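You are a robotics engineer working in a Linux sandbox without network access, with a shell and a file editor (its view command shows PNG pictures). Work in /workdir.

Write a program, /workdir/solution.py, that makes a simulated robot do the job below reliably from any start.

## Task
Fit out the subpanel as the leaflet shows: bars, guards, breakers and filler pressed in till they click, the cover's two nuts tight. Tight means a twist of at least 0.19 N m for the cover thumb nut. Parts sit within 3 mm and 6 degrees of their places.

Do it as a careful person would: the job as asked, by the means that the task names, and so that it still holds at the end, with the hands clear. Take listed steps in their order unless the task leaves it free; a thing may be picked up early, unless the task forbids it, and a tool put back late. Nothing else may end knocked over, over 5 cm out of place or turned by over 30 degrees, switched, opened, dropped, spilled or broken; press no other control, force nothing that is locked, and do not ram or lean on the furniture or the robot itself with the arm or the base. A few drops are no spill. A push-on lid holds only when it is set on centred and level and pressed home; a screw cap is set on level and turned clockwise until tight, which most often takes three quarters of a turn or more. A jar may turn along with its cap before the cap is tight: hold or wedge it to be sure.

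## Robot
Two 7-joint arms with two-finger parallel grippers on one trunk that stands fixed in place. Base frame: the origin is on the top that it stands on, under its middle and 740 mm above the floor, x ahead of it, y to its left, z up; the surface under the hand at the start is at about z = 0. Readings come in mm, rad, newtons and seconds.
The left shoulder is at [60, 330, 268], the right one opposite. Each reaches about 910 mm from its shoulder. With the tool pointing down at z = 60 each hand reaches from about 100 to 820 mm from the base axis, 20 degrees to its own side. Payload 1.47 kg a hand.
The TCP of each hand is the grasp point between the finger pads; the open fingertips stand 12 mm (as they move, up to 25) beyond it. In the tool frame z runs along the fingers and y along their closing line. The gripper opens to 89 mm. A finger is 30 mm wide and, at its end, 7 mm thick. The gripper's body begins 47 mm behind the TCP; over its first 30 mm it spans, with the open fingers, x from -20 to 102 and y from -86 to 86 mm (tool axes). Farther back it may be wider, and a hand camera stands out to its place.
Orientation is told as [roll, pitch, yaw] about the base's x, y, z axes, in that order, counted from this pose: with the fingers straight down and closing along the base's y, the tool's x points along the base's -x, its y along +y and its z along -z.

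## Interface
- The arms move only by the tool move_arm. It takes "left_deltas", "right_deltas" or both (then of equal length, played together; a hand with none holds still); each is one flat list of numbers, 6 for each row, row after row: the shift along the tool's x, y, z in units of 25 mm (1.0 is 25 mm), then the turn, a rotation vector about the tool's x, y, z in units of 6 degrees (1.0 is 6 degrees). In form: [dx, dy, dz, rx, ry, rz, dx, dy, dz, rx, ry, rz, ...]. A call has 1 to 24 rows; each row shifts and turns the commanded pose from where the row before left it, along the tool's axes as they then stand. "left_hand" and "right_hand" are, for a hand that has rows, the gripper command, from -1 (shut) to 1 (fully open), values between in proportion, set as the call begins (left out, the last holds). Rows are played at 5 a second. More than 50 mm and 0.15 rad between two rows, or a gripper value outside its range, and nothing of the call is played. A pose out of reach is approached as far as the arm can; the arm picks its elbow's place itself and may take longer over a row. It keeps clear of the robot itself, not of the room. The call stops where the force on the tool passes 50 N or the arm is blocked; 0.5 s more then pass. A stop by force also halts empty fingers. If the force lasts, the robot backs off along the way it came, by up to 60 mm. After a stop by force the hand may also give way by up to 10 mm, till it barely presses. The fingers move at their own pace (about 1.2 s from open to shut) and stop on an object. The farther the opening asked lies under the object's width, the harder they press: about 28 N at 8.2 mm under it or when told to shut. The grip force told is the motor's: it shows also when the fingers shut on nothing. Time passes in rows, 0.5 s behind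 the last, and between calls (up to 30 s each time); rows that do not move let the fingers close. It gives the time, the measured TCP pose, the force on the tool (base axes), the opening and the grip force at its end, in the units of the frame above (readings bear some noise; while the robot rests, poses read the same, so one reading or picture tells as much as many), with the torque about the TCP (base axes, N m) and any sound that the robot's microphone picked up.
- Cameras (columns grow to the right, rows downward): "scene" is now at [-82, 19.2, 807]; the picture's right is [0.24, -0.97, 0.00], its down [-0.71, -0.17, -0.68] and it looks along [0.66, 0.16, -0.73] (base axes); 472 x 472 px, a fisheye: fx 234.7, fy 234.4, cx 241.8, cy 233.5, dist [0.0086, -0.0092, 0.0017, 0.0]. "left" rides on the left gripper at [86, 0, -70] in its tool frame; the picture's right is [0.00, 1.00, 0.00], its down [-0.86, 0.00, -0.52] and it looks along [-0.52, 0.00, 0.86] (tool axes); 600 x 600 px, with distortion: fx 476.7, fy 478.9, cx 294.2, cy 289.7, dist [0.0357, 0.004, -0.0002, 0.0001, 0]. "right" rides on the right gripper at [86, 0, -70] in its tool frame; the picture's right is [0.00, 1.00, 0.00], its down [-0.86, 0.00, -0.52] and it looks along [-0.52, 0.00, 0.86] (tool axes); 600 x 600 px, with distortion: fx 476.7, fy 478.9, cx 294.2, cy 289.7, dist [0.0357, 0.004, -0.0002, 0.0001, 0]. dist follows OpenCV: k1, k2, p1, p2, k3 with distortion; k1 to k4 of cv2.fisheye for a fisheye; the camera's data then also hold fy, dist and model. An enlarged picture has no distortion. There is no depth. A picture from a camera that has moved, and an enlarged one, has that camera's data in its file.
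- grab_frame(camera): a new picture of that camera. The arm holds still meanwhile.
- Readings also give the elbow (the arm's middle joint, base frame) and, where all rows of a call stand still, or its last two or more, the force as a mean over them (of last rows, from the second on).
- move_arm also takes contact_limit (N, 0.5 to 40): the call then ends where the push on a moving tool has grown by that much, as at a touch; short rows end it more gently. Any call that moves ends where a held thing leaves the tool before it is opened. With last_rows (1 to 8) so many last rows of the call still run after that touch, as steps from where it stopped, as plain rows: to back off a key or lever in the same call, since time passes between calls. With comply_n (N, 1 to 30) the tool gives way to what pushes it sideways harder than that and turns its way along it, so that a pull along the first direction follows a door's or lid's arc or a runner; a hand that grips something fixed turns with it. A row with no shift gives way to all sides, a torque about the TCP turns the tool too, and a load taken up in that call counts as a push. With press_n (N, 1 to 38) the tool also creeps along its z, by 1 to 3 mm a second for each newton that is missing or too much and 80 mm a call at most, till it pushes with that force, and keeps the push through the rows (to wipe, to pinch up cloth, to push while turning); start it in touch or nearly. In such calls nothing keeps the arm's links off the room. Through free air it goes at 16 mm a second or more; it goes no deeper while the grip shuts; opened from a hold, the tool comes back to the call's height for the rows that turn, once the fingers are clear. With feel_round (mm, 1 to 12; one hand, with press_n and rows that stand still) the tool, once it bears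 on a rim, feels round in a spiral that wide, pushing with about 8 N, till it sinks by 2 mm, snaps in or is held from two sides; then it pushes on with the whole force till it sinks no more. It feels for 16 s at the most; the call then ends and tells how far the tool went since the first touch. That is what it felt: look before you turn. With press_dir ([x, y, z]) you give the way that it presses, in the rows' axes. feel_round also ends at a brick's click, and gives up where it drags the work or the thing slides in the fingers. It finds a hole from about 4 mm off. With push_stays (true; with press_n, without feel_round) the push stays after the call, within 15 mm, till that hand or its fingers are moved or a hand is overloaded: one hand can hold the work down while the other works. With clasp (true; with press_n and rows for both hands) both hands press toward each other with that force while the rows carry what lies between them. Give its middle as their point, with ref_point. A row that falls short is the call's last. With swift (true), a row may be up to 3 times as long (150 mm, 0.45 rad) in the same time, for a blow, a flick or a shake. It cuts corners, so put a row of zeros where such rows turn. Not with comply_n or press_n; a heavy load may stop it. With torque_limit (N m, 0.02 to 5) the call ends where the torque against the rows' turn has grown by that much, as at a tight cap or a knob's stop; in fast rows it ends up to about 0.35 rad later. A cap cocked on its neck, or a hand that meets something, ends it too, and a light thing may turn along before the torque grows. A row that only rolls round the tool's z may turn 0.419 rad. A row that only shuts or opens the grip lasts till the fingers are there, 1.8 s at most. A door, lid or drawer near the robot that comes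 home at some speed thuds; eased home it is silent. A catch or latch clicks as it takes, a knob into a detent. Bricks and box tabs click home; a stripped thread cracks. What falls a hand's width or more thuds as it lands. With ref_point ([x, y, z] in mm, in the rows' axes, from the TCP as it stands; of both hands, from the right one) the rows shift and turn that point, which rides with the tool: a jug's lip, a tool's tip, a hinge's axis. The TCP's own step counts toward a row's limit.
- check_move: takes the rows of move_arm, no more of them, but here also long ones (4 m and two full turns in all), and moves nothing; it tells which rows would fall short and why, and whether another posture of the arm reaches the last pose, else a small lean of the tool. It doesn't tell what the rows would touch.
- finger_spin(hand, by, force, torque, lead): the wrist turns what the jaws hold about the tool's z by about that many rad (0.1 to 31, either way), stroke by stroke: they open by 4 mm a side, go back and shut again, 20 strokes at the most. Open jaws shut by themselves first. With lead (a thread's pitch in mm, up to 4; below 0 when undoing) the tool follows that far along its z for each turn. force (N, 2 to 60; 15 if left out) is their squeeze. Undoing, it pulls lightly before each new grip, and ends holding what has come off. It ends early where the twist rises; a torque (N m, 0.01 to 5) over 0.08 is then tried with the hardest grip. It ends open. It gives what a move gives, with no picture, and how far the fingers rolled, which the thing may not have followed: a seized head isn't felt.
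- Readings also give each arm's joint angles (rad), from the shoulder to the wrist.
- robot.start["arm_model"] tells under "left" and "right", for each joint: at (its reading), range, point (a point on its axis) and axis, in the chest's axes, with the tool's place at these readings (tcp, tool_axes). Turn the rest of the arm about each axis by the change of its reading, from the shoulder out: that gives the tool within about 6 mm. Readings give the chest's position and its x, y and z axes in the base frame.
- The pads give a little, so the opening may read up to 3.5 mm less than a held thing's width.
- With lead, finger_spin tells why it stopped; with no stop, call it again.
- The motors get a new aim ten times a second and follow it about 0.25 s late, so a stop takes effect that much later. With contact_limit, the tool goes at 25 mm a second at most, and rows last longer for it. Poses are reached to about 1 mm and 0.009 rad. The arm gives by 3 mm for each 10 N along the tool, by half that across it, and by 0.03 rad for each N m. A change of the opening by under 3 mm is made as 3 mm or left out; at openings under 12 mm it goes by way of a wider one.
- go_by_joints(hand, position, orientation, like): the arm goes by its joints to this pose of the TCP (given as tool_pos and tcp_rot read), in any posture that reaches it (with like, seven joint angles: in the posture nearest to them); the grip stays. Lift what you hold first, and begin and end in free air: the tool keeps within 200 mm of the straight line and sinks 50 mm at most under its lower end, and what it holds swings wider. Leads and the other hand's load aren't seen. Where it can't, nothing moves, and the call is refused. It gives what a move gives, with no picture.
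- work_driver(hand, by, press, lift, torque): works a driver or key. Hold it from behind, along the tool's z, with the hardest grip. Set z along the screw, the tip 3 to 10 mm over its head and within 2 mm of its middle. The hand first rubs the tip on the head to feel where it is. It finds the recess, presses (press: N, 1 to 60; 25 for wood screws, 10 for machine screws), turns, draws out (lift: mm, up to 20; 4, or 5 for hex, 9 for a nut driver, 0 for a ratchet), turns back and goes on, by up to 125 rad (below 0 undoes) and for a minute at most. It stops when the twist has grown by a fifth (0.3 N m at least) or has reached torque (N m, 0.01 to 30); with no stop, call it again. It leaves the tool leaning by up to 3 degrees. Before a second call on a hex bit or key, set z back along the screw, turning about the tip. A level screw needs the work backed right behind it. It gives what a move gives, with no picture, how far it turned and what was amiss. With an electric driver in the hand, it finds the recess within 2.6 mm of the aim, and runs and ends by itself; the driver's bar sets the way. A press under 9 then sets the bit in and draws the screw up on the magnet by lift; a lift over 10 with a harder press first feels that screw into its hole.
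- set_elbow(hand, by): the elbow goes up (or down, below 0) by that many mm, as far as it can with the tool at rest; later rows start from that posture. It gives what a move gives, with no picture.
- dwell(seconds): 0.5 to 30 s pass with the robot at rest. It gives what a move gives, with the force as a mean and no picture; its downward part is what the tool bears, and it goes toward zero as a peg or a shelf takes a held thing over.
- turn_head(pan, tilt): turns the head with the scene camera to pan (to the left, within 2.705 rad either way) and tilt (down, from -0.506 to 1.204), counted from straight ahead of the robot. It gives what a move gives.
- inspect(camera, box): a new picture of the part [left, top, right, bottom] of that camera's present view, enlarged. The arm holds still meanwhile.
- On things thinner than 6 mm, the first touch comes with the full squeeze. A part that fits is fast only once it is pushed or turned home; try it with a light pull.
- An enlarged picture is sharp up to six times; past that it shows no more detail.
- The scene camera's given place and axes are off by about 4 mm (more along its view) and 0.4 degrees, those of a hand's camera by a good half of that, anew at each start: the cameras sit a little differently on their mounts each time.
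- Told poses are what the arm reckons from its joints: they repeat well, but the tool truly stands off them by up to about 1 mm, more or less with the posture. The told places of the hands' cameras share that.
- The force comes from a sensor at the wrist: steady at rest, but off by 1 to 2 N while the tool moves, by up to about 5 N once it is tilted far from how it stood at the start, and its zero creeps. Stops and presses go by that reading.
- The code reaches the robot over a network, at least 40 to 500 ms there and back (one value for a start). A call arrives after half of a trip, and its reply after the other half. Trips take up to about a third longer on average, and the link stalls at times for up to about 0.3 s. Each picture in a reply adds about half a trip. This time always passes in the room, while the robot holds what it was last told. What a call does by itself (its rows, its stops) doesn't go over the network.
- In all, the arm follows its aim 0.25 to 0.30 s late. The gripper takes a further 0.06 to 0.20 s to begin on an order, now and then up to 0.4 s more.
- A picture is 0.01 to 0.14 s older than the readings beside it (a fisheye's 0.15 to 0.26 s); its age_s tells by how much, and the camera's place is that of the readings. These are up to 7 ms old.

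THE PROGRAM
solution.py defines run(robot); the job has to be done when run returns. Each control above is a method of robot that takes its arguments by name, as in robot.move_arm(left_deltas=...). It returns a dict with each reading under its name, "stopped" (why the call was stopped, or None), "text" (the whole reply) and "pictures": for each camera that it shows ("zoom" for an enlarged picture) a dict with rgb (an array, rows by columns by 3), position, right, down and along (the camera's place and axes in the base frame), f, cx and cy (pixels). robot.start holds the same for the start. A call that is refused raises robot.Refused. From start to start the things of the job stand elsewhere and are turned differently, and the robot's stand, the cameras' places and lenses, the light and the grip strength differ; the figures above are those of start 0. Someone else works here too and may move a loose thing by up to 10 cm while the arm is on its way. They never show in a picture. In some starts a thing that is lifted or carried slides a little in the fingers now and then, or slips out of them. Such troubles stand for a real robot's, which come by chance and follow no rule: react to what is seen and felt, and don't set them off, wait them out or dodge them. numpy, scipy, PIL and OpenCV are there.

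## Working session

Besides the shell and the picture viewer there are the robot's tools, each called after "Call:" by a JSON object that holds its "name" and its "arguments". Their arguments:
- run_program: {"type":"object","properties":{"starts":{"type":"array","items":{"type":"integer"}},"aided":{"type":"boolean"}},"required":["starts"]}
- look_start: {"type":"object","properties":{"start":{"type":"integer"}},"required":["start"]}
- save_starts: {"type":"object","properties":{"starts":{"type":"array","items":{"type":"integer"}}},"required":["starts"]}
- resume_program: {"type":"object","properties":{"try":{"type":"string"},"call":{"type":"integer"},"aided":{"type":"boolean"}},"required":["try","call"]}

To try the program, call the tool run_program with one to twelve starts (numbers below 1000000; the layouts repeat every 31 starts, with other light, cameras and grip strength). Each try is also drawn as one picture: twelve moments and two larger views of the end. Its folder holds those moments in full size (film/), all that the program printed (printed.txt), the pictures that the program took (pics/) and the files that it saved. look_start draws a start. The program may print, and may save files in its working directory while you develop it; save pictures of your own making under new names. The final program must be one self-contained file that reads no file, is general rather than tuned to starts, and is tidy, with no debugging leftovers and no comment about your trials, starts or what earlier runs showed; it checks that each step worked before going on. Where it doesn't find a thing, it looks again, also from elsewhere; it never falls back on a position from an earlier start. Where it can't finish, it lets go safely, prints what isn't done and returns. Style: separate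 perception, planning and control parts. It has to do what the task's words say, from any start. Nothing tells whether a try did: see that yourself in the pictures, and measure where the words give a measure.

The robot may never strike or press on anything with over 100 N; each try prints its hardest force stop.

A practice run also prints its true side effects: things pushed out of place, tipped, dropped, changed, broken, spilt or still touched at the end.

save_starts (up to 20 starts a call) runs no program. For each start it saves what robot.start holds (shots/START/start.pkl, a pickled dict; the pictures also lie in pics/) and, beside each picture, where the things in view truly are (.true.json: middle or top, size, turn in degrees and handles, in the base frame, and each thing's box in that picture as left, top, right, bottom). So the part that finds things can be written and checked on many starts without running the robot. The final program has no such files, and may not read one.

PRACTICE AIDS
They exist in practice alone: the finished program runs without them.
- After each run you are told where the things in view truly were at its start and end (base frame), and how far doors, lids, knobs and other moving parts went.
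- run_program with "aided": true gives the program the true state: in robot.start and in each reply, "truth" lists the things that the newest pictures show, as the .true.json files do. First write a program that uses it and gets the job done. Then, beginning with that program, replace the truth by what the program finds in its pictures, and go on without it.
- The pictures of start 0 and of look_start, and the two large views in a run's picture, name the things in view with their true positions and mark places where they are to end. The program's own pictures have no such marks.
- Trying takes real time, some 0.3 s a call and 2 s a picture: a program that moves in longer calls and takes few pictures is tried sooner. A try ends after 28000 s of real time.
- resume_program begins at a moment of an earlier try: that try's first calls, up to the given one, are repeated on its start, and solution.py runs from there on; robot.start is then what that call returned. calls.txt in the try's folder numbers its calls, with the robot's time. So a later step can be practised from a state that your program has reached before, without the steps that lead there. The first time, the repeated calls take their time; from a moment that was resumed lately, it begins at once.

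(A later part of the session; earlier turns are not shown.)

```bash
cd /workdir; wc -l src/*.py dev/*.py; cat src/a_geometry.py src/b_models.py
```

```text
   176 src/a_geometry.py
   201 src/b_models.py
   184 src/c_matching.py
   347 src/d_scene.py
    76 src/e_kinematics.py
   349 src/f_planner.py
   181 src/g_control.py
   148 src/h_scout.py
   135 src/i_handling.py
    78 src/j_job.py
    49 dev/base.py
     8 dev/build.py
    13 dev/data.py
    10 dev/dev_list.py
    12 dev/dev_list2.py
    32 dev/dimfit.py
     7 dev/ed.py
    41 dev/exp1.py
    22 dev/exp2.py
    19 dev/exp3.py
    28 dev/exp4.py
    33 dev/exp5.py
    18 dev/exp6.py
   111 dev/hook.py
    42 dev/kin.py
    71 dev/lib.py
    21 dev/mont.py
     2 dev/pic.py
    67 dev/sweep.py
    30 dev/t_detect.py
    20 dev/t_plan.py
    13 dev/tri.py
    59 dev/x_ctl.py
  2603 total
import functools
import itertools
import math
from collections import Counter, namedtuple

import cv2
import numpy as np
from scipy.spatial import ConvexHull
from scipy.spatial.transform import Rotation

# =============================================================================
# Geometry: millimetres and radians; a pose is a 4 x 4 matrix
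# =============================================================================

X, Y, Z = np.eye(3)
DEG = math.pi / 180


def pose(position=(0, 0, 0), rotation=np.eye(3)):
    T = np.eye(4)
    T[:3, :3], T[:3, 3] = rotation, position
    return T


def shift(x=0.0, y=0.0, z=0.0):
    return pose((x, y, z))


def turn(axis, angle):
    return pose(rotation=Rotation.from_rotvec(np.multiply(axis, angle)).as_matrix())


def flat(x, y, yaw):
    c, s = math.cos(yaw), math.sin(yaw)
    return np.array([[c, -s, 0, x], [s, c, 0, y], [0, 0, 1, 0], [0, 0, 0, 1]])


def nudge(v):
    """The pose of a shift and a rotation vector, six numbers."""
    return pose(v[:3], Rotation.from_rotvec(v[3:6]).as_matrix())


def inverse(T):
    return pose(-T[:3, :3].T @ T[:3, 3], T[:3, :3].T)


def apply(T, points):
    return np.asarray(points, float) @ T[:3, :3].T + T[:3, 3]


def apply_each(poses, points):
    """The points under each of several poses."""
    return points @ poses[:, :3, :3].transpose(0, 2, 1) + poses[:, None, :3, 3]


def raised(T, by):
    return shift(z=by) @ T


def rotvec(T):
    return Rotation.from_matrix(T[:3, :3]).as_rotvec()


def norm(v):
    return np.linalg.norm(v, axis=-1)


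def unit(v):
    return v / np.maximum(norm(v), 1e-9)[..., None]


def wrap(angle):
    return (angle + math.pi) % (2 * math.pi) - math.pi


def heading(v):
    return math.atan2(v[1], v[0])


def block(x, y, z, bevel=0.0):
    """Corners of a block given by three ranges, with all its edges bevelled."""
    spans = np.sort(np.array([x, y, z], float), axis=1)
    middle, half = spans.mean(1), np.diff(spans)[:, 0] / 2
    signs = np.array(list(itertools.product((-1, 1), repeat=3)))
    if not bevel:
        return middle + signs * half
    return np.vstack([middle + signs * (half - bevel * (1 - axis)) for axis in np.eye(3)])


def extrude(axis, span, outline):
    """Corners of a prism along x (0) or y (1); the outline is in the other of them and z."""
    return np.array([(a, b, z) if axis == 0 else (b, a, z) for a in span for b, z in outline], float)


def lathe(x, y, outline, sides=16):
    """Corners of an upright round body; the outline is in radius and height."""
    angles = np.arange(sides) * 2 * math.pi / sides
    return np.array([(x + r * math.cos(a), y + r * math.sin(a), z) for r, z in outline for a in angles])


def surface(solids, spacing):
    """Points spread over these solids' faces, their corners among them."""
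    points = list(solids)
    for a, b, c in np.vstack([solid[ConvexHull(solid).simplices] for solid in solids]):
        count = math.ceil(1.5 * max(norm(b - a), norm(c - a), norm(c - b)) / spacing)
        weights = np.mgrid[:count + 1, :count + 1].reshape(2, -1).T / count
        points.append(a + weights[weights.sum(1) <= 1] @ [b - a, c - a])
    points = np.vstack(points)
    return points[np.unique(np.floor(points / spacing), axis=0, return_index=True)[1]]


class Shape:
    """A union of convex solids, with its edges cut into short pieces for matching."""

    def __init__(self, solids, piece=8.0, marks=()):
        self.solids = [np.asarray(s, float) for s in solids]
        faces = [self._faces(s) for s in self.solids]
        most = max(map(len, faces))
        self.faces = np.array([np.vstack([f, np.repeat(f[:1], most - len(f), 0)]) for f in faces])
        self.corners = np.vstack(self.solids)
        self.low, self.high = self.corners.min(0), self.corners.max(0)
        edges = [e for s, f in zip(self.solids, faces) for e in self._edges(s, f)]
        edges += [(np.array(a, float), np.array(b, float), n, n) for a, b, n in marks]
        pieces = []
        for number, (a, b, n1, n2) in enumerate(edges):
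            count = math.ceil(norm(b - a) / piece)
            for k in range(count):
                pieces.append((a + (b - a) * (k + 0.5) / count, (b - a) / (2 * count), n1, n2, [number] * 3))
        pieces = np.array(pieces)
        middle, _, n1, n2, _ = pieces.transpose(1, 0, 2)
        seam = (self.holds(middle + 0.2 * (n1 - n2)) | self.holds(middle + 0.2 * (n2 - n1))) & ~self.holds(middle + 0.2 * (n1 + n2))
        self.middle, self.half, self.normal1, self.normal2, self.edge = pieces[~seam | (norm(n1 - n2) < 1e-6)].transpose(1, 0, 2)
        bend = (self.normal1 * self.normal2).sum(1)
        self.smooth = (bend > math.cos(25 * DEG)) & (bend < 0.9999)

    @staticmethod
    def _faces(corners):
        equations = ConvexHull(corners).equations
        return equations[np.unique(equations.round(4), axis=0, return_index=True)[1]]

    @staticmethod
    def _edges(corners, faces):
        on = np.abs(corners @ faces[:, :3].T + faces[:, 3]) < 1e-3
        for i, j in zip(*np.nonzero(np.triu(on.T.astype(int) @ on, 1) >= 2)):
            ends = corners[on[:, i] & on[:, j]]
            along = ends @ np.cross(faces[i, :3], faces[j, :3])
            a, b = ends[along.argmin()], ends[along.argmax()]
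            if norm(b - a) > 1.7:
                yield a, b, faces[i, :3], faces[j, :3]

    def holds(self, points, grow=0.0):
        """Which points lie in the shape."""
        inside = np.zeros(points.shape[:-1], bool)
        for faces in self.faces:
            inside |= (points @ faces[:, :3].T + faces[:, 3] < grow).all(-1)
        return inside

    def hides(self, eye, points, grow=-0.15):
        """Which points lie in or behind the shape, seen from the eye (both in its frame)."""
        hidden = np.zeros(len(points), bool)
        for faces in self.faces:
            depth = faces[:, :3] @ eye + faces[:, 3] - grow
            slope = (points - eye) @ faces[:, :3].T
            cross = -depth / np.where(np.abs(slope) < 1e-9, 1e-9, slope)
            enter = np.where(slope <= -1e-9, cross, 0).max(1)
            leave = np.where(slope > -1e-9, cross, 1).min(1)
            hidden |= np.maximum(enter, 0) < np.minimum(leave, 1)
        return hidden

    def visible(self, eye):
        """Indices of the edge pieces that are seen from the eye."""
        sight = unit(eye - self.middle)
        front1, front2 = (sight * self.normal1).sum(1) > 0, (sight * self.normal2).sum(1) > 0
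        index = np.nonzero(np.where(self.smooth, front1 ^ front2, front1 | front2))[0]
        return index[~self.hides(eye, self.middle[index])]



# =============================================================================
# Models: the subpanel, its parts, the leaflet's steps and the gripper.
# The box's x runs to the robot's right and its y away from the robot.
# =============================================================================

SIDES = (-1, 1)


def span(half, middle=0.0):
    return middle - half, middle + half


class Kind:
    """A sort of thing: how it looks, how it can lie, and between which faces it can be pinched.

    painted: (paint, solid) pairs.
    ups: those of its axes that can point up when it lies still; so many of the first are the usual ones.
    repeat: how often it looks the same in a full turn about its z.
    pinches: (axis, block): the block's two faces across that axis take the fingers.
    """

    def __init__(self, name, painted, ups=(Z,), usual=1, repeat=1, pinches=(), marks=(), piece=6.0):
        self.name, self.usual, self.repeat, self.pinches = name, usual, repeat, pinches
        self.paints = [paint for paint, _ in painted]
        self.shape = Shape([solid for _, solid in painted], piece, marks)
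        self.middle = (self.shape.low + self.shape.high) / 2
        self.radius = norm(self.shape.corners - self.middle).max()
        self.twins = [turn(Z, 2 * math.pi * k / repeat) for k in range(repeat)]
        self.rests = [self._rest(up) for up in ups]

    def _rest(self, up):
        T = turn(X, math.pi) if up[2] < 0 else turn(np.cross(up, Z), math.pi / 2)
        middle = apply(T, self.middle)
        return shift(-middle[0], -middle[1], -apply(T, self.shape.corners)[:, 2].min()) @ T

    def rest_of(self, T):
        """The number of the rest that a thing in this pose is nearest to."""
        return int(np.argmax([max((T @ twin)[2, :3] @ rest[2, :3] for twin in self.twins) for rest in self.rests]))


def breaker(name, half, body, handle, button=False):
    foot = [(-half, 14), (half, 14)] + [(s * (half - inset), z) for s in SIDES for inset, z in ((0, 2.5), (2.3, 0))]
    casing, nose = block(span(half), span(36), (14, 44), 1.2), block(span(half), span(21), (44, 64), 1.2)
    lever = block(span(half - 3), (-2, 7), (64, 73), 1.2)
    painted = [(body, extrude(1, (-36, 13.8), foot)), (body, extrude(1, (18.2, 36), foot)),
               (body, casing), (body, nose), (handle, lever)]
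    if button:
        painted.append(("yellow", block(span(5), (9.5, 17.5), (64, 67), 0.6)))
    whole = block(span(half), span(36), (0, 44))
    pinches = [(1, whole), (1, nose), (0, whole), (0, block(span(half), span(21), (0, 64))),
               (2, block(span(half - 2), (-21, -2), (0, 64)))]
    return Kind(name, painted, (Z, X, -X, Y, -Y), 3, 1, pinches)


def bar(name, screws, paint):
    body = block(span(7 * screws + 1), span(6.5), (0, 16), 1.2)
    heads = [lathe(14 * k - 7 * (screws - 1), 0, [(3.9, 16), (3.9, 16.9)], 10) for k in range(screws)]
    return Kind(name, [(paint, solid) for solid in [body] + heads], (Z, Y, X, -Z), 2, 2, [(axis, body) for axis in range(3)])


def tray(x, y, inner, floor, top, wall, lead, deep):
    """A holder on its pedestal: four walls, each with a sloping lead-in."""
    def section(middle, half, s):
        return [(middle + s * (half + out), z) for out, z in ((0, floor), (wall, floor), (wall, top), (lead, top), (0, top - deep))]
    solids = [block(span(inner[0] + wall, x), span(inner[1] + wall, y), (4, floor), 1)]
    for s in SIDES:
        solids += [extrude(0, span(inner[0], x), section(y, inner[1], s)),
                   extrude(1, span(inner[1] + wall, y), section(x, inner[0], s))]
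    return solids


def bay(number):
    return (number - 4.5) * 25.4


RIM, PLATE = 66.0, 4.0  # the height of the box, and the thickness of its cover
HOLDERS, LUGS, STUDS = [(35, -66), (-60, 66)], [(30, 66), (75, 66)], [(116, 56), (-116, -70)]


def box():
    solids = [block(span(131), span(91), (0, 4))]
    for s in SIDES:
        solids += [block(span(135), (s * 91, s * 95), (0, RIM + 0.3)), block((s * 131, s * 135), span(91), (0, RIM + 0.3)),
                   block((s * 135, s * 157), span(11), (0, 3))]
    solids += tray(0, 0, (101.9, 36.6), 19, 30, 5, 2, 3)
    solids += [extrude(1, span(36.6), [(bay(k + 0.5) + dx, z) for dx, z in ((-2.45, 19), (2.45, 19), (0, 21.6))]) for k in range(2, 8)]
    solids += [extrude(0, span(7, bay(k)), [(14.75, 19), (17.25, 19), (17.25, 28), (16, 31), (14.75, 28)]) for k in range(1, 9)]
    for (x, y), half in zip(HOLDERS, (36.5, 50.5)):
        solids += tray(x, y, (half, 7), 37, 41, 3.5, 1.8, 2)
    for x, y in LUGS:
        solids += [block(span(12, x), span(12, y), (4, 39), 1),
                   np.vstack([block(span(a, x), span(b, y), (39, top)) for a, b, top in ((7, 5, 51), (5, 7, 51), (5, 5, 53))])]
    for x, y in STUDS:
        solids += [lathe(x, y, [(7, 4), (7, RIM)]), lathe(x, y, [(3, RIM), (3, 82), (2, 83)])]
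    return Kind("box", [("steel", solid) for solid in solids], piece=7.93)


def cover():
    plate = [block(span(137), (s * 22.2, s * 97), (0, PLATE)) for s in SIDES]
    plate += [block((s * 103, s * 137), span(22.2), (0, PLATE)) for s in SIDES]
    handle = block(span(28), (-50, -38), (PLATE - 2, 22), 2)
    holes = [lathe(x, y, [(4, PLATE)], 12) for x, y in STUDS]
    marks = [(ring[k - 1], ring[k], Z) for ring in holes for k in range(12)]
    return Kind("cover", [("grey", solid) for solid in plate] + [("dark", handle)], pinches=[(1, handle)], marks=marks, piece=9.0)


def guard():
    walls = [block(span(11), (s * 7.4, s * 11), (0, 15)) for s in SIDES] + [block((s * 7.4, s * 11), span(7.4), (0, 15)) for s in SIDES]
    painted = [("yellow", solid) for solid in walls + [block(span(11), span(11), (15, 19), 0.9)]]
    return Kind("guard", painted, (Z, X, -Z), 1, 4, [(axis, block(span(11), span(11), (0, 19))) for axis in (0, 1)], piece=5.0)


def nut():
    marks = [(ring[k - 1], ring[k], normal) for z, normal in ((0, -Z), (14, Z)) for ring in [lathe(0, 0, [(3.5, z)], 10)] for k in range(10)]
    return Kind("nut", [("brass", lathe(0, 0, [(11, 0), (11, 14)], 24))], (Z, X), 1, 24,
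                [(1, block(span(4), span(11), (0, 14)))], marks)


def filler():
    plug, handle = block(span(10.5), span(21.6), (0, 6)), block(span(6), span(16), (8, 18), 1.2)
    painted = [("dark", plug), ("dark", block(span(12), span(26), (6, 8))), ("dark", handle)]
    return Kind("filler", painted, (Z, X, -Z), 1, 2, [(0, handle), (1, handle), (1, block(span(12), span(26), (3, 11)))], piece=5.0)


BOX, COVER, GUARD, NUT, FILLER = box(), cover(), guard(), nut(), filler()
GROUND_BAR, NEUTRAL_BAR = bar("ground bar", 5, "brass"), bar("neutral bar", 7, "silver")
MAIN = breaker("main breaker", 25, "dark", "white")
BLUE = breaker("blue breaker", 12, "dark", "blue")
RED = breaker("red breaker", 12, "grey", "red")
FAULT = breaker("ground fault breaker", 12, "white", "dark", button=True)
LEAFLET = Kind("leaflet", [("white", extrude(0, span(210), [(-96, 0), (-93, 0), (10, 265), (13, 265)])),
                           ("grey", block(span(210), (-92, 96), (0, 3)))], piece=20.0)
COLUMN = Kind("arm's foot", [("white", lathe(0, 0, [(64, 0), (64, 12)])), ("white", lathe(0, 0, [(50, 12), (50, 330)])),
                             ("white", block((-112, -50), span(22), (15, 70)))], piece=50.0)
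MAST = Kind("mast", [("grey", lathe(0, 0, [(51, 0), (51, 50)])), ("dark", block((-70, 78), span(27), (50, 130))),
                     ("dark", np.vstack([lathe(-5, 0, [(24, 130)]), lathe(-85, 0, [(24, 850)])]))], piece=100.0)
PARTS = [GROUND_BAR, NEUTRAL_BAR, GUARD, MAIN, BLUE, RED, FAULT, NUT, FILLER]

WIDEST = 89.0
CAMERA = pose((86, 0, -70), turn(Y, -0.5434)[:3, :3] @ turn(Z, math.pi / 2)[:3, :3])  # in the tool's frame
PAD = 15.5  # half the width of a finger


def fingertip(width):
    """How far the fingertips stand beyond the TCP at this opening."""
    return math.sqrt(55 ** 2 - (width / 2 - 8.9) ** 2) - 29.5


def fingers(width):
    tip, inner = fingertip(width), width / 2
    solids = []
    for s in SIDES:
        solids += [block(span(PAD), (s * inner, s * (inner + 7)), (tip - 42, tip)),
                   block(span(8.5), (s * (inner + 7), s * (inner + 13)), (tip - 46, tip - 10))]
    return solids


def hand(width):
    """The gripper behind its fingers, with its camera."""
    tip, inner = fingertip(width), width / 2
    link = [(inner + 5, tip - 42), (inner + 16, tip - 42), (inner + 38, tip - 65), (inner + 48, tip - 76), (inner + 36, tip - 86), (inner, tip - 70)]
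    camera = block((73, 117), span(14), (-100, -62))
    return [extrude(0, span(12), [(s * y, z) for y, z in link]) for s in SIDES] + [
        np.vstack([block(span(22), span(50), (-60, -47)), block(span(38), span(45), (-150, -130))]),
        block((-58, -32), span(16), (-120, -82)), camera, np.vstack([block((80, 95), span(8), (-100, -85)), block((30, 40), span(8), (-135, -120))])]


def about_pads(T):
    """A motion about the middle of the pads, in the tool's frame."""
    return shift(z=15) @ T @ shift(z=-15)


def hanging(position, yaw, lean=0.0):
    """A tool pose with the camera toward yaw; lean tips the fingers toward the camera's side."""
    return pose(position) @ turn(Z, yaw) @ turn(X, math.pi) @ turn(Y, lean)


Grip = namedtuple("Grip", "tool width")  # the tool's pose in the thing's frame, and the thing's width there
Step = namedtuple("Step", "name kind seat grips")


def from_above(width, tip, places, yaws=(0, math.pi)):
    """Grips with the fingertips at this height of a part, which leave them room at its seat."""
    return [Grip(hanging((x, y, tip + fingertip(width)), yaw), width) for x, y in places for yaw in yaws]


def leaflet_steps():
    along_bar = from_above(13, 6, [(x, 0) for x in (0, -10, 10, -20, 20)])
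    by_handle = from_above(9, 65, [(0, 2.5)])
    steps = [Step(kind.name, kind, shift(*at, 37), along_bar) for kind, at in zip((GROUND_BAR, NEUTRAL_BAR), HOLDERS)]
    steps += [Step(f"{which} guard", GUARD, shift(*at, 39), from_above(22, 5, [(0, 0)], (math.pi / 2, -math.pi / 2)))
              for which, at in zip(("left", "right"), LUGS)]
    steps += [Step(MAIN.name, MAIN, shift(bay(1.5), 0, 19), by_handle)]
    steps += [Step(f"{kind.name} in bay {n}", kind, shift(bay(n), 0, 19), by_handle) for kind, n in ((BLUE, 3), (BLUE, 6), (RED, 4), (RED, 5))]
    steps += [Step(FAULT.name, FAULT, shift(bay(7), 0, 19), from_above(42, 46, [(5, 0)]))]
    steps += [Step(COVER.name, COVER, shift(z=RIM), from_above(12, 6.5, [(0, -44)]))]
    steps += [Step(f"{which} nut", NUT, shift(*at, RIM + PLATE), from_above(22, 3, [(0, 0)], np.arange(4) * math.pi / 2))
              for which, at in zip(("far", "near"), STUDS)]
    return steps + [Step(FILLER.name, FILLER, shift(bay(8), 0, RIM), from_above(32, 9.5, [(4.5, 0)]))]
```

```bash
cd /workdir; cat src/c_matching.py
```

```text
# =============================================================================
# Perception, part 1: pictures, and matching shapes to their edges
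# =============================================================================


def fill(image, points, value=1):
    """Paints the convex hull of these points."""
    cv2.fillConvexPoly(image, cv2.convexHull(np.rint(np.clip(points, -3e4, 3e4) * 8).astype(np.int32)), value, shift=3)


def widen(image, by):
    """Spreads the highest values of an image by so many pixels; below 0, the lowest."""
    size = 2 * round(abs(by)) + 1
    disc = cv2.getStructuringElement(cv2.MORPH_ELLIPSE, (size, size))
    return (cv2.dilate if by > 0 else cv2.erode)(image.astype(np.uint8) if image.dtype == bool else image, disc)


class View:
    """An undistorted picture of a hand's camera; mount is the camera's true pose, counted from the told one."""

    def __init__(self, picture, camera="", mount=np.eye(4), blockers=()):
        self.camera, self.rgb, self.f = camera, np.asarray(picture["rgb"]), picture["f"]
        self.centre = np.array([picture["cx"], picture["cy"]])
        self.size = len(self.rgb[0]), len(self.rgb)
        axes = np.array([picture["right"], picture["down"], picture["along"]]).T
        self.told = pose(picture["position"], Rotation.from_matrix(axes).as_matrix())
        self.pose, self.tool = self.told @ mount, self.told @ inverse(CAMERA)
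        self.blockers = list(blockers)  # (shape, pose) of known things that may hide others
        self.tone = cv2.GaussianBlur(np.sqrt(self.rgb.astype(np.float32) / 255), (0, 0), 0.7)

    def pixels(self, points):
        """Pixels of points in the camera's frame."""
        return points[..., :2] / np.maximum(points[..., 2:], 1.0) * self.f + self.centre

    def project(self, points):
        return self.pixels(apply(inverse(self.pose), points))

    def ground(self, pixels, height=0.0):
        """Where the rays of these pixels meet a level plane."""
        rays = (np.asarray(pixels, float) - self.centre) / self.f
        rays = np.concatenate([rays, np.ones_like(rays[..., :1])], -1) @ self.pose[:3, :3].T
        return self.pose[:3, 3] + rays * (height - self.pose[2, 3]) / np.minimum(rays[..., 2:], -0.02)

    def inside(self, pixels, margin=2):
        return ((pixels > margin) & (pixels < np.subtract(self.size, 1 + margin))).all(-1)

    def blocked(self, points, own=None):
        """Which points lie behind the known things; own: the (shape, pose) that they belong to."""
        hidden = np.zeros(len(points), bool)
        for shape, T in self.blockers:
            if not (own and shape is own[0] and norm(T[:3, 3] - own[1][:3, 3]) < (15 if shape.high[0] < 100 else 100)):
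                back = inverse(T)
                hidden |= shape.hides(apply(back, self.pose[:3, 3]), apply(back, points), 0.3)
        return hidden

    def outline(self, solids, T, grow=0):
        """The pixels that these solids cover, and so many more all round."""
        mask = np.zeros(self.size[::-1], np.uint8)
        for solid in solids:
            corners = apply(inverse(self.pose) @ T, solid)
            ahead, behind = corners[corners[:, 2] >= 20], corners[corners[:, 2] < 20]
            cuts = behind + (ahead[:, None] - behind) * (20 - behind[:, 2:]) / (ahead[:, None, 2:] - behind[:, 2:])
            if len(ahead):
                fill(mask, self.pixels(np.vstack([ahead, cuts.reshape(-1, 3)])))
        return widen(mask, grow) > 0

    def sample(self, pixels, image=None):
        image = self.tone if image is None else image
        rows = pixels.reshape(len(pixels), -1, 2).astype(np.float32)
        values = cv2.remap(image, rows, None, cv2.INTER_LINEAR, borderMode=cv2.BORDER_REPLICATE)
        return values.reshape(pixels.shape[:-1] + image.shape[2:])


class Edges:
    """The picture's edges that run beside the visible edge pieces of a shape."""

    def __init__(self, view, shape, T, reach):
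        """T is the shape's pose in the camera's frame; reach is how far to look, in mm."""
        index = shape.visible(inverse(T)[:3, 3])
        middle, half = apply(T, shape.middle[index]), shape.half[index] @ T[:3, :3].T
        at = view.pixels(middle)
        run = view.pixels(middle + 0.8 * half) - at
        keep = view.inside(at, 4) & (middle[:, 2] > 30) & (norm(run) > 1.0)
        keep[keep] = ~view.blocked(apply(view.pose, middle[keep]), (shape, view.pose @ T))
        self.view, self.index, self.points = view, index[keep], shape.middle[index[keep]]
        self.at, self.across = at[keep], unit(run[keep])[:, ::-1] * (1, -1)
        self.pixel = middle[keep, 2] / view.f  # mm for each pixel
        self.weight = np.minimum(1, norm(run[keep]) * self.pixel / 2.5)
        self.offset, self.strength = np.zeros((2, len(self.at), 1))
        if len(self.at):
            self._find_peaks(run[keep], reach)

    def _find_peaks(self, run, reach):
        count = int(np.clip(2 * reach / np.median(self.pixel), 8, 160))
        steps = np.arange(-count - 2, count + 3) / 2
        along = np.linspace(-1, 1, 7)[:, None] * run[:, None, None]
        profile = self.view.sample(self.at[:, None, None] + steps[:, None, None] * self.across[:, None, None] + along)
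        profile = profile.mean(2)
        slope = norm(profile[:, 2:] - profile[:, :-2])
        before, here, after = slope[:, :-2], slope[:, 1:-1], slope[:, 2:]
        peak = (here > before) & (here >= after)
        offset = steps[2:-2] + 0.25 * (after - before) / np.maximum(2 * here - before - after, 1e-6)
        strength = np.where(peak, here ** 2 / (here ** 2 + 0.015 ** 2), 0) * (0.75 + 0.25 * here / (here + 0.05))
        best = np.argsort(-strength, axis=1)[:, :4 + count // 8]
        self.offset = np.take_along_axis(np.where(peak, offset, 0), best, 1) * self.pixel[:, None]
        self.strength = np.take_along_axis(strength, best, 1)

    def moved(self, T):
        """How far each piece moves across itself, in mm, if the shape has this pose instead."""
        return ((self.view.pixels(apply(T, self.points)) - self.at) * self.across).sum(1) * self.pixel

    def likeness(self, moved, blur):
        """For pieces moved by so much: how well they lie on each of the edges found."""
        width = np.hypot(blur, 0.55 * self.pixel).reshape((-1,) + (1,) * moved.ndim)
        spread = (len(self.at),) + (1,) * (moved.ndim - 1) + (self.offset.shape[1],)
        gap = (moved[..., None] - self.offset.reshape(spread)) / width
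        return self.strength.reshape(spread) * np.exp(-0.5 * gap ** 2)


class Match:
    """Finds the numbers x for which shapes lie best on the edges of pictures.

    Each term is (view, shape, place); place(x) is the shape's pose in that view's camera.
    """

    def __init__(self, terms, spread, start=None):
        self.terms, self.spread = terms, np.asarray(spread, float)
        self.x = np.zeros(len(spread)) if start is None else np.array(start, float)
        self.support = self.seen = 0.0
        self.doubt = self.spread.copy()

    def _measure(self, reach):
        self.edges = [Edges(view, shape, place(self.x), reach) for view, shape, place in self.terms]
        steps = np.diag(self.spread * 1e-3)
        self.slopes = [np.stack([e.moved(place(self.x + step)) * 1e3 for step in steps], 1)
                       for e, (_, _, place) in zip(self.edges, self.terms)]
        return sum(len(e.at) for e in self.edges) >= 4

    def search(self, reach, tries=1500):
        """Look for the best fit among all that move the edges by up to about reach mm."""
        if not self._measure(reach):
            return self
        rng = np.random.default_rng(0)
        slopes = np.vstack(self.slopes)
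        values, axes = np.linalg.eigh(slopes.T @ slopes / len(slopes))
        scale = np.sqrt(np.maximum(values, 1e-9))
        grid = np.linspace(-reach, reach, 161)
        rows = np.arange(len(slopes))[:, None]
        best, width = np.zeros((1, len(self.x))), reach / 2.5
        while width > 0.15:
            table = np.vstack([e.weight[:, None] * e.likeness(np.tile(grid, (len(e.at), 1)), 0.15 + width / 4).max(2)
                               for e in self.edges])
            table[:, (0, -1)] = 0
            jitter = rng.standard_normal((tries, len(self.x))) * np.minimum(1, width / scale)
            trials = np.vstack([best, best[np.arange(tries) % len(best)] + jitter @ axes.T])
            cells = np.clip(np.rint((slopes @ trials.T / reach + 1) * 80), 0, 160).astype(int)
            score = table[rows, cells].mean(0) - 0.002 * ((trials + self.x / self.spread) ** 2).sum(1)
            best, width = trials[np.argsort(-score)[:40]], width * 0.6
        self.x = self.x + best[0] * self.spread
        return self

    def refine(self, blurs=(0.5, 0.3, 0.15)):
        """Settle on the nearest edges; support then tells what share of the pieces lie on one."""
        for blur in blurs:
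            if not self._measure(4 * blur + 1):
                self.support = self.seen = 0.0
                return self
            step = np.zeros(len(self.x))
            for _ in range(6):
                normal, pull = np.eye(len(step)), -self.x / self.spread
                for e, slopes in zip(self.edges, self.slopes):
                    like = e.likeness(slopes @ step, blur)
                    like *= (e.weight / (like.sum(1) + 0.1) / (0.3 ** 2 + e.pixel ** 2))[:, None]
                    normal += slopes.T @ (slopes * like.sum(1)[:, None])
                    pull = pull + slopes.T @ (like * e.offset).sum(1)
                step = np.linalg.solve(normal, pull)
            self.x = self.x + step * self.spread
        self.doubt = np.sqrt(np.diag(np.linalg.inv(normal))) * self.spread
        self.fits = [e.likeness(slopes @ step, 0.3).max(1, initial=0) for e, slopes in zip(self.edges, self.slopes)]
        self.seen = sum(e.weight.sum() for e in self.edges)
        self.support = sum(e.weight @ fit for e, fit in zip(self.edges, self.fits)) / self.seen
        return self
```

```bash
cd /workdir; cat src/d_scene.py
```

```text
# =============================================================================
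# Perception, part 2: which things lie where on the mat
# =============================================================================

TINTS = np.array([[1 / 3, 1 / 3, 1 / 3], [-0.85, 1, -0.15], [0, 1, -1]], np.float32).T  # lightness, green, yellow

# How each paint differs from the mat beside it, and by how much that varies, in the tints above
PAINTS = {
    "dark": ((-0.55, -0.17, -0.19), (0.25, 0.05, 0.08)),
    "steel": ((-0.4, -0.17, -0.2), (0.4, 0.05, 0.08)),
    "grey": ((0.45, -0.16, -0.21), (0.2, 0.05, 0.07)),
    "white": ((0.62, -0.16, -0.17), (0.25, 0.05, 0.07)),
    "silver": ((0.45, -0.14, -0.19), (0.4, 0.07, 0.08)),
    "brass": ((0.05, -0.24, 0.47), (0.4, 0.07, 0.14)),
    "yellow": ((0.1, -0.14, 0.85), (0.35, 0.06, 0.27)),
    "blue": ((-0.1, 0.08, -0.66), (0.3, 0.12, 0.15)),
    "red": ((-0.25, -0.85, -0.1), (0.3, 0.2, 0.1)),
}
MAT = np.array([4.5, 0.09, 0.31])  # roughly: each camera's own figure is found from here


def paint_cost(paint, colour, trust_in_light=1.0):
    middle, spread = PAINTS[paint]
    return float(((colour - middle) / spread) ** 2 @ (trust_in_light, 1, 1))


def first(entry):
    return entry[0]


class Thing:
    def __init__(self, kind, T, loose=True):
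        self.kind, self.pose, self.loose = kind, T, loose

    @property
    def middle(self):
        return apply(self.pose, self.kind.middle)


class Finder:
    """Explains what a picture shows against the mat, by the outlines, edges and colours of things."""

    def __init__(self, view, mat):
        self.view = view
        colour = np.log(cv2.GaussianBlur(view.rgb.astype(np.float32), (0, 0), 0.8) + 8) @ TINTS
        some = colour[::4, ::4].reshape(-1, 3)
        for _ in range(5):
            alike = (np.abs(some - mat) < (9, 0.07, 0.14)).all(1)
            if alike.mean() > 0.15:
                mat = np.median(some[alike], 0)
        self.mat, self.colour = mat, colour - mat
        self.bare = np.hypot(self.colour[..., 1] / 0.085, self.colour[..., 2] / 0.17) < 1
        self.hidden = np.pad(np.zeros(np.subtract(self.bare.shape, 4), bool), 2, constant_values=True)
        for shape, T in view.blockers:
            self.hidden |= view.outline(shape.solids, T, 5)
        self.bare &= ~self.hidden
        self.filled = np.where(self.bare, -1, ~self.hidden).astype(np.float32)  # 1: a thing, -1: the mat, 0: can't tell

    def scale(self, point):
        """Pixels for each mm at this point."""
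        return self.view.f / max(apply(inverse(self.view.pose), point)[2], 50)

    def explain(self, thing, margin=3.0):
        covered = self.view.outline(thing.kind.shape.solids, thing.pose, 1 + margin * self.scale(thing.middle))
        self.filled[covered & (self.filled > 0)] = 0

    def guesses(self, kind, rest, at, yaws=None):
        """(score, pose) of the two ways in which a thing near this pixel would fill its outline best."""
        view, height = self.view, apply(rest, kind.middle)[2]
        spot = view.ground(at, height)
        cell = max(1.4, kind.radius / 24) * self.scale(spot)
        half = 48 if kind.radius > 25 else 24
        grid = np.mgrid[-half:half, -half:half].T * cell + at
        window = view.sample(grid, cv2.blur(self.filled, (math.ceil(cell),) * 2)) * view.inside(grid, 0)
        spectrum = cv2.dft(window.astype(np.float32))
        if yaws is None:
            yaws = np.arange(0, 2 * math.pi / (kind.repeat if rest[2, 2] > 0.9 else 1) - 1e-3, 10 * DEG)
        solids, scores, poses, reach = kind.shape.solids[:8], [], [], round(0.45 * half)
        corners, ends = apply(rest, np.vstack(solids)), np.cumsum([len(solid) for solid in solids])[:-1]
        for yaw in yaws:
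            inside = np.zeros(window.shape, np.uint8)
            for outline in np.split((view.project(apply(flat(*spot[:2], yaw), corners)) - at) / cell + half, ends):
                fill(inside, outline)
            kernel = (1.5 * inside - 0.5 * widen(inside, 3)).astype(np.float32)
            score = cv2.idft(cv2.mulSpectrums(spectrum, cv2.dft(kernel), 0, conjB=True), flags=cv2.DFT_SCALE | cv2.DFT_REAL_OUTPUT)
            _, best, _, where = cv2.minMaxLoc(np.roll(score, reach, (0, 1))[:2 * reach + 1, :2 * reach + 1])
            scores.append(best / max(np.abs(kernel).sum(), 1))
            poses.append(flat(*view.ground(at + (np.array(where) - reach) * cell, height)[:2], yaw) @ rest)
        peaks = np.nonzero((scores >= np.roll(scores, 1)) & (scores >= np.roll(scores, -1)))[0]
        return sorted(((scores[k], poses[k]) for k in peaks), key=first, reverse=True)[:2]

    def shares(self, kind, T):
        """What share of a thing's outline shows something, shows the mat, and spills over its border."""
        view, scale = self.view, self.scale(apply(T, kind.middle))
        inside = view.outline(kind.shape.solids, T)
        core = widen(inside, -1 - 0.7 * scale) > 0
        ring = (widen(inside, 2 + 3.5 * scale) > 0) & (widen(inside, 1 + 1.2 * scale) == 0)
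        in_view = view.inside(view.project(apply(T, kind.shape.middle))).mean()
        if not core.any() or not ring.any():
            return 0.0, 0.0, 0.0
        return in_view * (self.filled[core] > 0).mean(), in_view * self.bare[core].mean(), (self.filled[ring] > 0).mean()

    def colours(self, kind, T):
        """The colour that each paint of a thing shows, against the mat round it."""
        view = self.view
        labels = np.zeros(view.size[::-1], np.uint8)
        far = [-norm(apply(T, solid.mean(0)) - view.pose[:3, 3]) for solid in kind.shape.solids]
        for k in np.argsort(far):
            fill(labels, view.project(apply(T, kind.shape.solids[k])), 1 + kind.paints.index(kind.paints[k]))
        near = (widen(labels, 12) > 0) & self.bare
        light = np.percentile(self.colour[near, 0], 70) if near.any() else 0.0
        areas = {paint: (widen(labels == 1 + kind.paints.index(paint), -1) > 0) & (self.filled != 0) for paint in set(kind.paints)}
        return {paint: np.median(self.colour[area], 0) - (light, 0, 0) for paint, area in areas.items() if area.sum() >= 6}

    def discord(self, kind, T):
        """How badly the colours suit such a thing."""
        return min(20.0, sum(min(paint_cost(paint, colour), 14) for paint, colour in self.colours(kind, T).items()))

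    def rate(self, kind, T, reach=4.0):
        """Fits a thing that rests on the table near this pose; gives (merit, thing)."""
        T, match = fit_on_table([self.view], kind, T, reach)
        shown, bare, spill = self.shares(kind, T)
        merit = match.support - 2 * bare - 0.7 * spill - 0.02 * self.discord(kind, T) - 2 * max(0, 0.7 - shown)
        return merit, Thing(kind, T)

    def identify(self, at, kinds, likely=(), most=6):
        """(merit, thing) for what lies at this pixel, or None. likely: (kind, rest number) pairs besides the usual."""
        half = max(3, round(5 * self.scale(self.view.ground(at))))
        colour = np.median(self.colour[tuple(slice(max(0, int(k) - half), max(0, int(k)) + half) for k in at[::-1])], (0, 1))
        kinds = [kind for kind in kinds if min(paint_cost(paint, colour, 0.2) for paint in kind.paints) < 20]
        ways = [(kind, number) for kind in kinds for number in range(len(kind.rests))]
        rated = []
        for odd in (False, True):
            guesses = [(score, kind, T) for kind, number in ways if odd == (number >= kind.usual and (kind, number) not in likely)
                       for score, T in self.guesses(kind, kind.rests[number], at) if score > 0.4]
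            guesses = [(score - 0.01 * self.discord(kind, T), kind, T) for score, kind, T in sorted(guesses, key=first, reverse=True)[:4 * most]]
            guesses.sort(key=first, reverse=True)
            for score, kind, T in guesses[:most]:
                if score > guesses[0][0] - 0.15:
                    merit, thing = self.rate(kind, T)
                    rated.append((merit - 0.12 * odd, thing))
            if rated and max(map(first, rated)) > 0.3:
                break
        return max(rated, key=first, default=None)


def fit_on_table(views, kind, T, reach=0.0):
    """The pose, slid and turned on the table, in which a thing lies best on the pictures' edges."""
    middle = apply(T, kind.middle)
    start = shift(-middle[0], -middle[1]) @ T

    def placed(x):
        return flat(middle[0] + x[0], middle[1] + x[1], x[2]) @ start
    size = max(reach, 2.0)
    match = Match([(view, kind.shape, lambda x, back=inverse(view.pose): back @ placed(x)) for view in views],
                  (size, size, size / kind.radius if kind.repeat < 24 or abs(T[2, 2]) < 0.9 else 1e-4))
    if reach:
        match.search(reach, 500)
    return placed(match.refine().x), match


CELL = 2.0
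CORNER = np.array([-200.0, -900.0])
CELLS = np.mgrid[:500, :1000].transpose(1, 2, 0) * CELL + CORNER  # the x and y of each cell of the maps


def cells(points):
    """The index into the maps of the cells under these points."""
    index = np.rint((np.asarray(points)[..., :2] - CORNER) / CELL).astype(int)
    return np.clip(index[..., 0], 0, 499), np.clip(index[..., 1], 0, 999)


def stamp(grid, points, value=1):
    fill(grid, ((np.asarray(points)[:, :2] - CORNER) / CELL)[:, ::-1], value)


def blobs(mask):
    """(area in square mm, mask) of each connected patch of a map."""
    count, labels, stats, _ = cv2.connectedComponentsWithStats(mask.astype(np.uint8))
    return [(stats[k, cv2.CC_STAT_AREA] * CELL ** 2, labels == k) for k in range(1, count)]


class World:
    """What is known of the table: its things, where the mat was seen, and what is there but unexplained."""

    def __init__(self, columns):
        self.things, self.box, self.mats = list(columns), None, {}
        self.fitted = []  # the things that sit in the box
        self.clear, self.strange, self.table = np.zeros((3,) + CELLS.shape[:2], bool)

    def of_kind(self, kind):
        return [thing for thing in self.things if thing.kind is kind and thing.loose]

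    def read(self, view):
        """Notes where a picture shows the mat, and gives its finder."""
        finder = Finder(view, self.mats.get(view.camera, MAT))
        self.mats[view.camera] = finder.mat
        self.clear |= self._spread(view, finder.bare) > 0.9
        solid = [patch for area, patch in blobs(widen(self.clear, -5)) if area > 6000]
        if solid:
            table = np.zeros(self.table.shape, np.uint8)
            stamp(table, CELLS[np.any(solid, 0)])
            self.table = widen(table, 5) > 0
        return finder

    @staticmethod
    def _spread(view, image):
        """An image of the picture's size, laid out on the table."""
        pixels = view.project(np.dstack([CELLS, np.zeros(CELLS.shape[:2])]))
        return view.sample(pixels, image.astype(np.float32)) * view.inside(pixels)

    def prepare(self, finder, but=None):
        """Leaves in a finder only what is on the table and is not a known thing; gives each pixel's place."""
        view = finder.view
        ground = view.ground(np.mgrid[:view.size[0], :view.size[1]].T)
        finder.filled[~self.table[cells(ground)]] = 0
        for thing in self.things:
            if thing is not but:
                finder.explain(thing, 3 if thing.kind in PARTS + [BOX, COVER] else 12)
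        return ground

    @staticmethod
    def _seeds(finder, ground, thinnest, area=True):
        """(pixel, radius in mm) of the thickest unexplained patches, one after the other."""
        view = finder.view
        size = ((ground - view.pose[:3, 3]) @ view.pose[:3, 2]) / view.f
        todo = (area & (size < 2.5)).astype(np.uint8)
        for _ in range(40):
            todo[finder.filled <= 0] = 0
            _, radius, _, at = cv2.minMaxLoc((cv2.distanceTransform(todo, cv2.DIST_L2, 3) * size).astype(np.float32))
            if radius < thinnest:
                return
            yield np.array(at, float), radius
            cv2.circle(todo, at, round(max(1.6 * radius, 14) / size[at[::-1]]), 0, -1)

    def find_large(self, kind, finders, near=None):
        """Looks for the box, the cover or (near a given pose) the leaflet; adds it if it is found."""
        guesses, yaws = [], None if near is None else heading(near[:, 0]) + np.arange(-10, 11, 5) * DEG
        for finder in finders:
            seeds = [at for at, _ in itertools.islice(self._seeds(finder, self.prepare(finder), 25), 6)]
            for at in seeds if near is None else [finder.view.project(apply(near, kind.middle))]:
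                if finder.view.inside(at, -200):
                    guesses += [(score, T, finder) for score, T in finder.guesses(kind, kind.rests[0], at, yaws)[:1]]
        rated = []
        for _, rough, finder in sorted(guesses, key=first, reverse=True)[:3]:
            for _, T in finder.guesses(kind, kind.rests[0], finder.view.project(apply(rough, kind.middle)), yaws):
                T, match = fit_on_table([finder.view], kind, fit_on_table([finder.view], kind, T, 20)[0], 4)
                _, bare, spill = finder.shares(kind, T)
                rated.append((match.support - 2 * bare - 0.3 * spill, Thing(kind, T, loose=kind is COVER)))
        merit, thing = max(rated, key=first, default=(0, None))
        if merit < 0.15:
            return None
        self.things.append(thing)
        return thing

    def station(self, points):
        """Which points lie where this job's parts belong: beside the box and not at the next job."""
        return apply(inverse(self.box.pose), points)[..., 0] < 380

    def update(self, finder, closer=None):
        """Forgets the things that a picture shows to be gone; closer(point) gives an enlarged view of what is new."""
        view, inland = finder.view, widen(self.table, -8) > 0
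        for thing in [thing for thing in self.things if thing.loose]:
            shown, bare, _ = finder.shares(thing.kind, thing.pose)
            if bare > 0.3:
                self.things.remove(thing)
            elif shown + bare > 0.85 and finder.scale(thing.middle) > 0.9:
                T, match = fit_on_table([view], thing.kind, thing.pose, 5)
                if match.support > 0.3:
                    thing.pose = T
                elif bare > 0.08:
                    self.things.remove(thing)
        if closer and not any(thing.kind is COVER for thing in self.things):
            self.find_large(COVER, [finder])
        ground = self.prepare(finder)
        for at, radius in self._seeds(finder, ground, 4, self.station(ground) & inland[cells(ground)]) if closer else ():
            point = view.ground(at, 10)
            near = self.enlarged(closer(point)) if radius < 45 else None
            found = near and near.identify(near.view.project(point), PARTS)
            if found and found[0] > 0.15:
                self.things.append(found[1])
                finder.explain(found[1])
        shown = self._spread(view, ~finder.hidden) > 0.9
        self.strange[shown] = (widen(widen(self._spread(view, finder.filled) > 0.9, -2), 2) > 0)[shown]
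        self.strange &= inland

    def forget(self, point, radius):
        """Takes the mat round a point as unseen."""
        self.clear &= norm(CELLS - point[:2]) > radius

    def enlarged(self, view, but=None):
        finder = Finder(view, self.mats[view.camera])
        self.prepare(finder, but)
        return finder

    def unexplored(self, visited):
        """The middle of the place that is most likely to hold a part not yet found, or None."""
        covered = np.zeros(self.clear.shape, np.uint8)
        for thing in self.things:
            stamp(covered, apply(thing.pose, thing.kind.shape.corners))
        spots = np.dstack([CELLS, np.zeros(CELLS.shape[:2])])
        todo = (widen(self.table, -8) > 0) & self.station(spots) & (widen(covered, 3) == 0)
        for spot in visited:
            todo &= norm(spots - spot) > 70
        for mask in (self.strange & todo, ~self.clear & todo):
            mask = widen(mask, -3)
            if mask.any():
                return spots[np.unravel_index((cv2.blur(mask.astype(np.float32), (90, 90)) * mask).argmax(), mask.shape)]
        return None


def calibrate(views, things):
    """Corrects the box's pose and finds a camera's mount, from pictures of the box and the things in it."""
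    centre = things[0].pose

    def moved(x):
        return centre @ flat(*x[:3]) @ inverse(centre)
    match = Match([(view, thing.kind.shape, lambda x, view=view, T=thing.pose: inverse(view.told @ nudge(x[3:])) @ moved(x) @ T)
                   for view in views for thing in things], (5, 5, 0.02, 2, 2, 3, 0.004, 0.004, 0.004))
    match.search(12).search(3).refine((0.8, 0.5, 0.3, 0.3))
    return moved(match.x), nudge(match.x[3:]), match


def fit_in_hand(view, kind, held, reach):
    """The pose in the tool's frame of a thing that may have slid and turned between the pads."""
    back = inverse(view.pose) @ view.tool

    def slid(x):
        return about_pads(nudge(x)) @ held
    match = Match([(view, kind.shape, lambda x: back @ slid(x))], np.multiply((1, 0.15, 1, 0.006, 0.03, 0.006), reach / 2))
    return slid(match.search(reach).refine().x), match


def fit_near(view, things, about, spread, reach):
    """The shift by which things stand off their poses, all together, as seen near a point."""
    back, about = inverse(view.pose), pose(about)

    def moved(x):
        return about @ nudge(x) @ inverse(about)
    match = Match([(view, thing.kind.shape, lambda x, T=thing.pose: back @ moved(x) @ T) for thing in things], spread)
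    return moved(match.search(reach).refine().x), match


def fit_box(view, things, about):
    return fit_near(view, things, about, (1.0, 1.0, 0.7, 0.003, 0.003, 0.004), 3)
```

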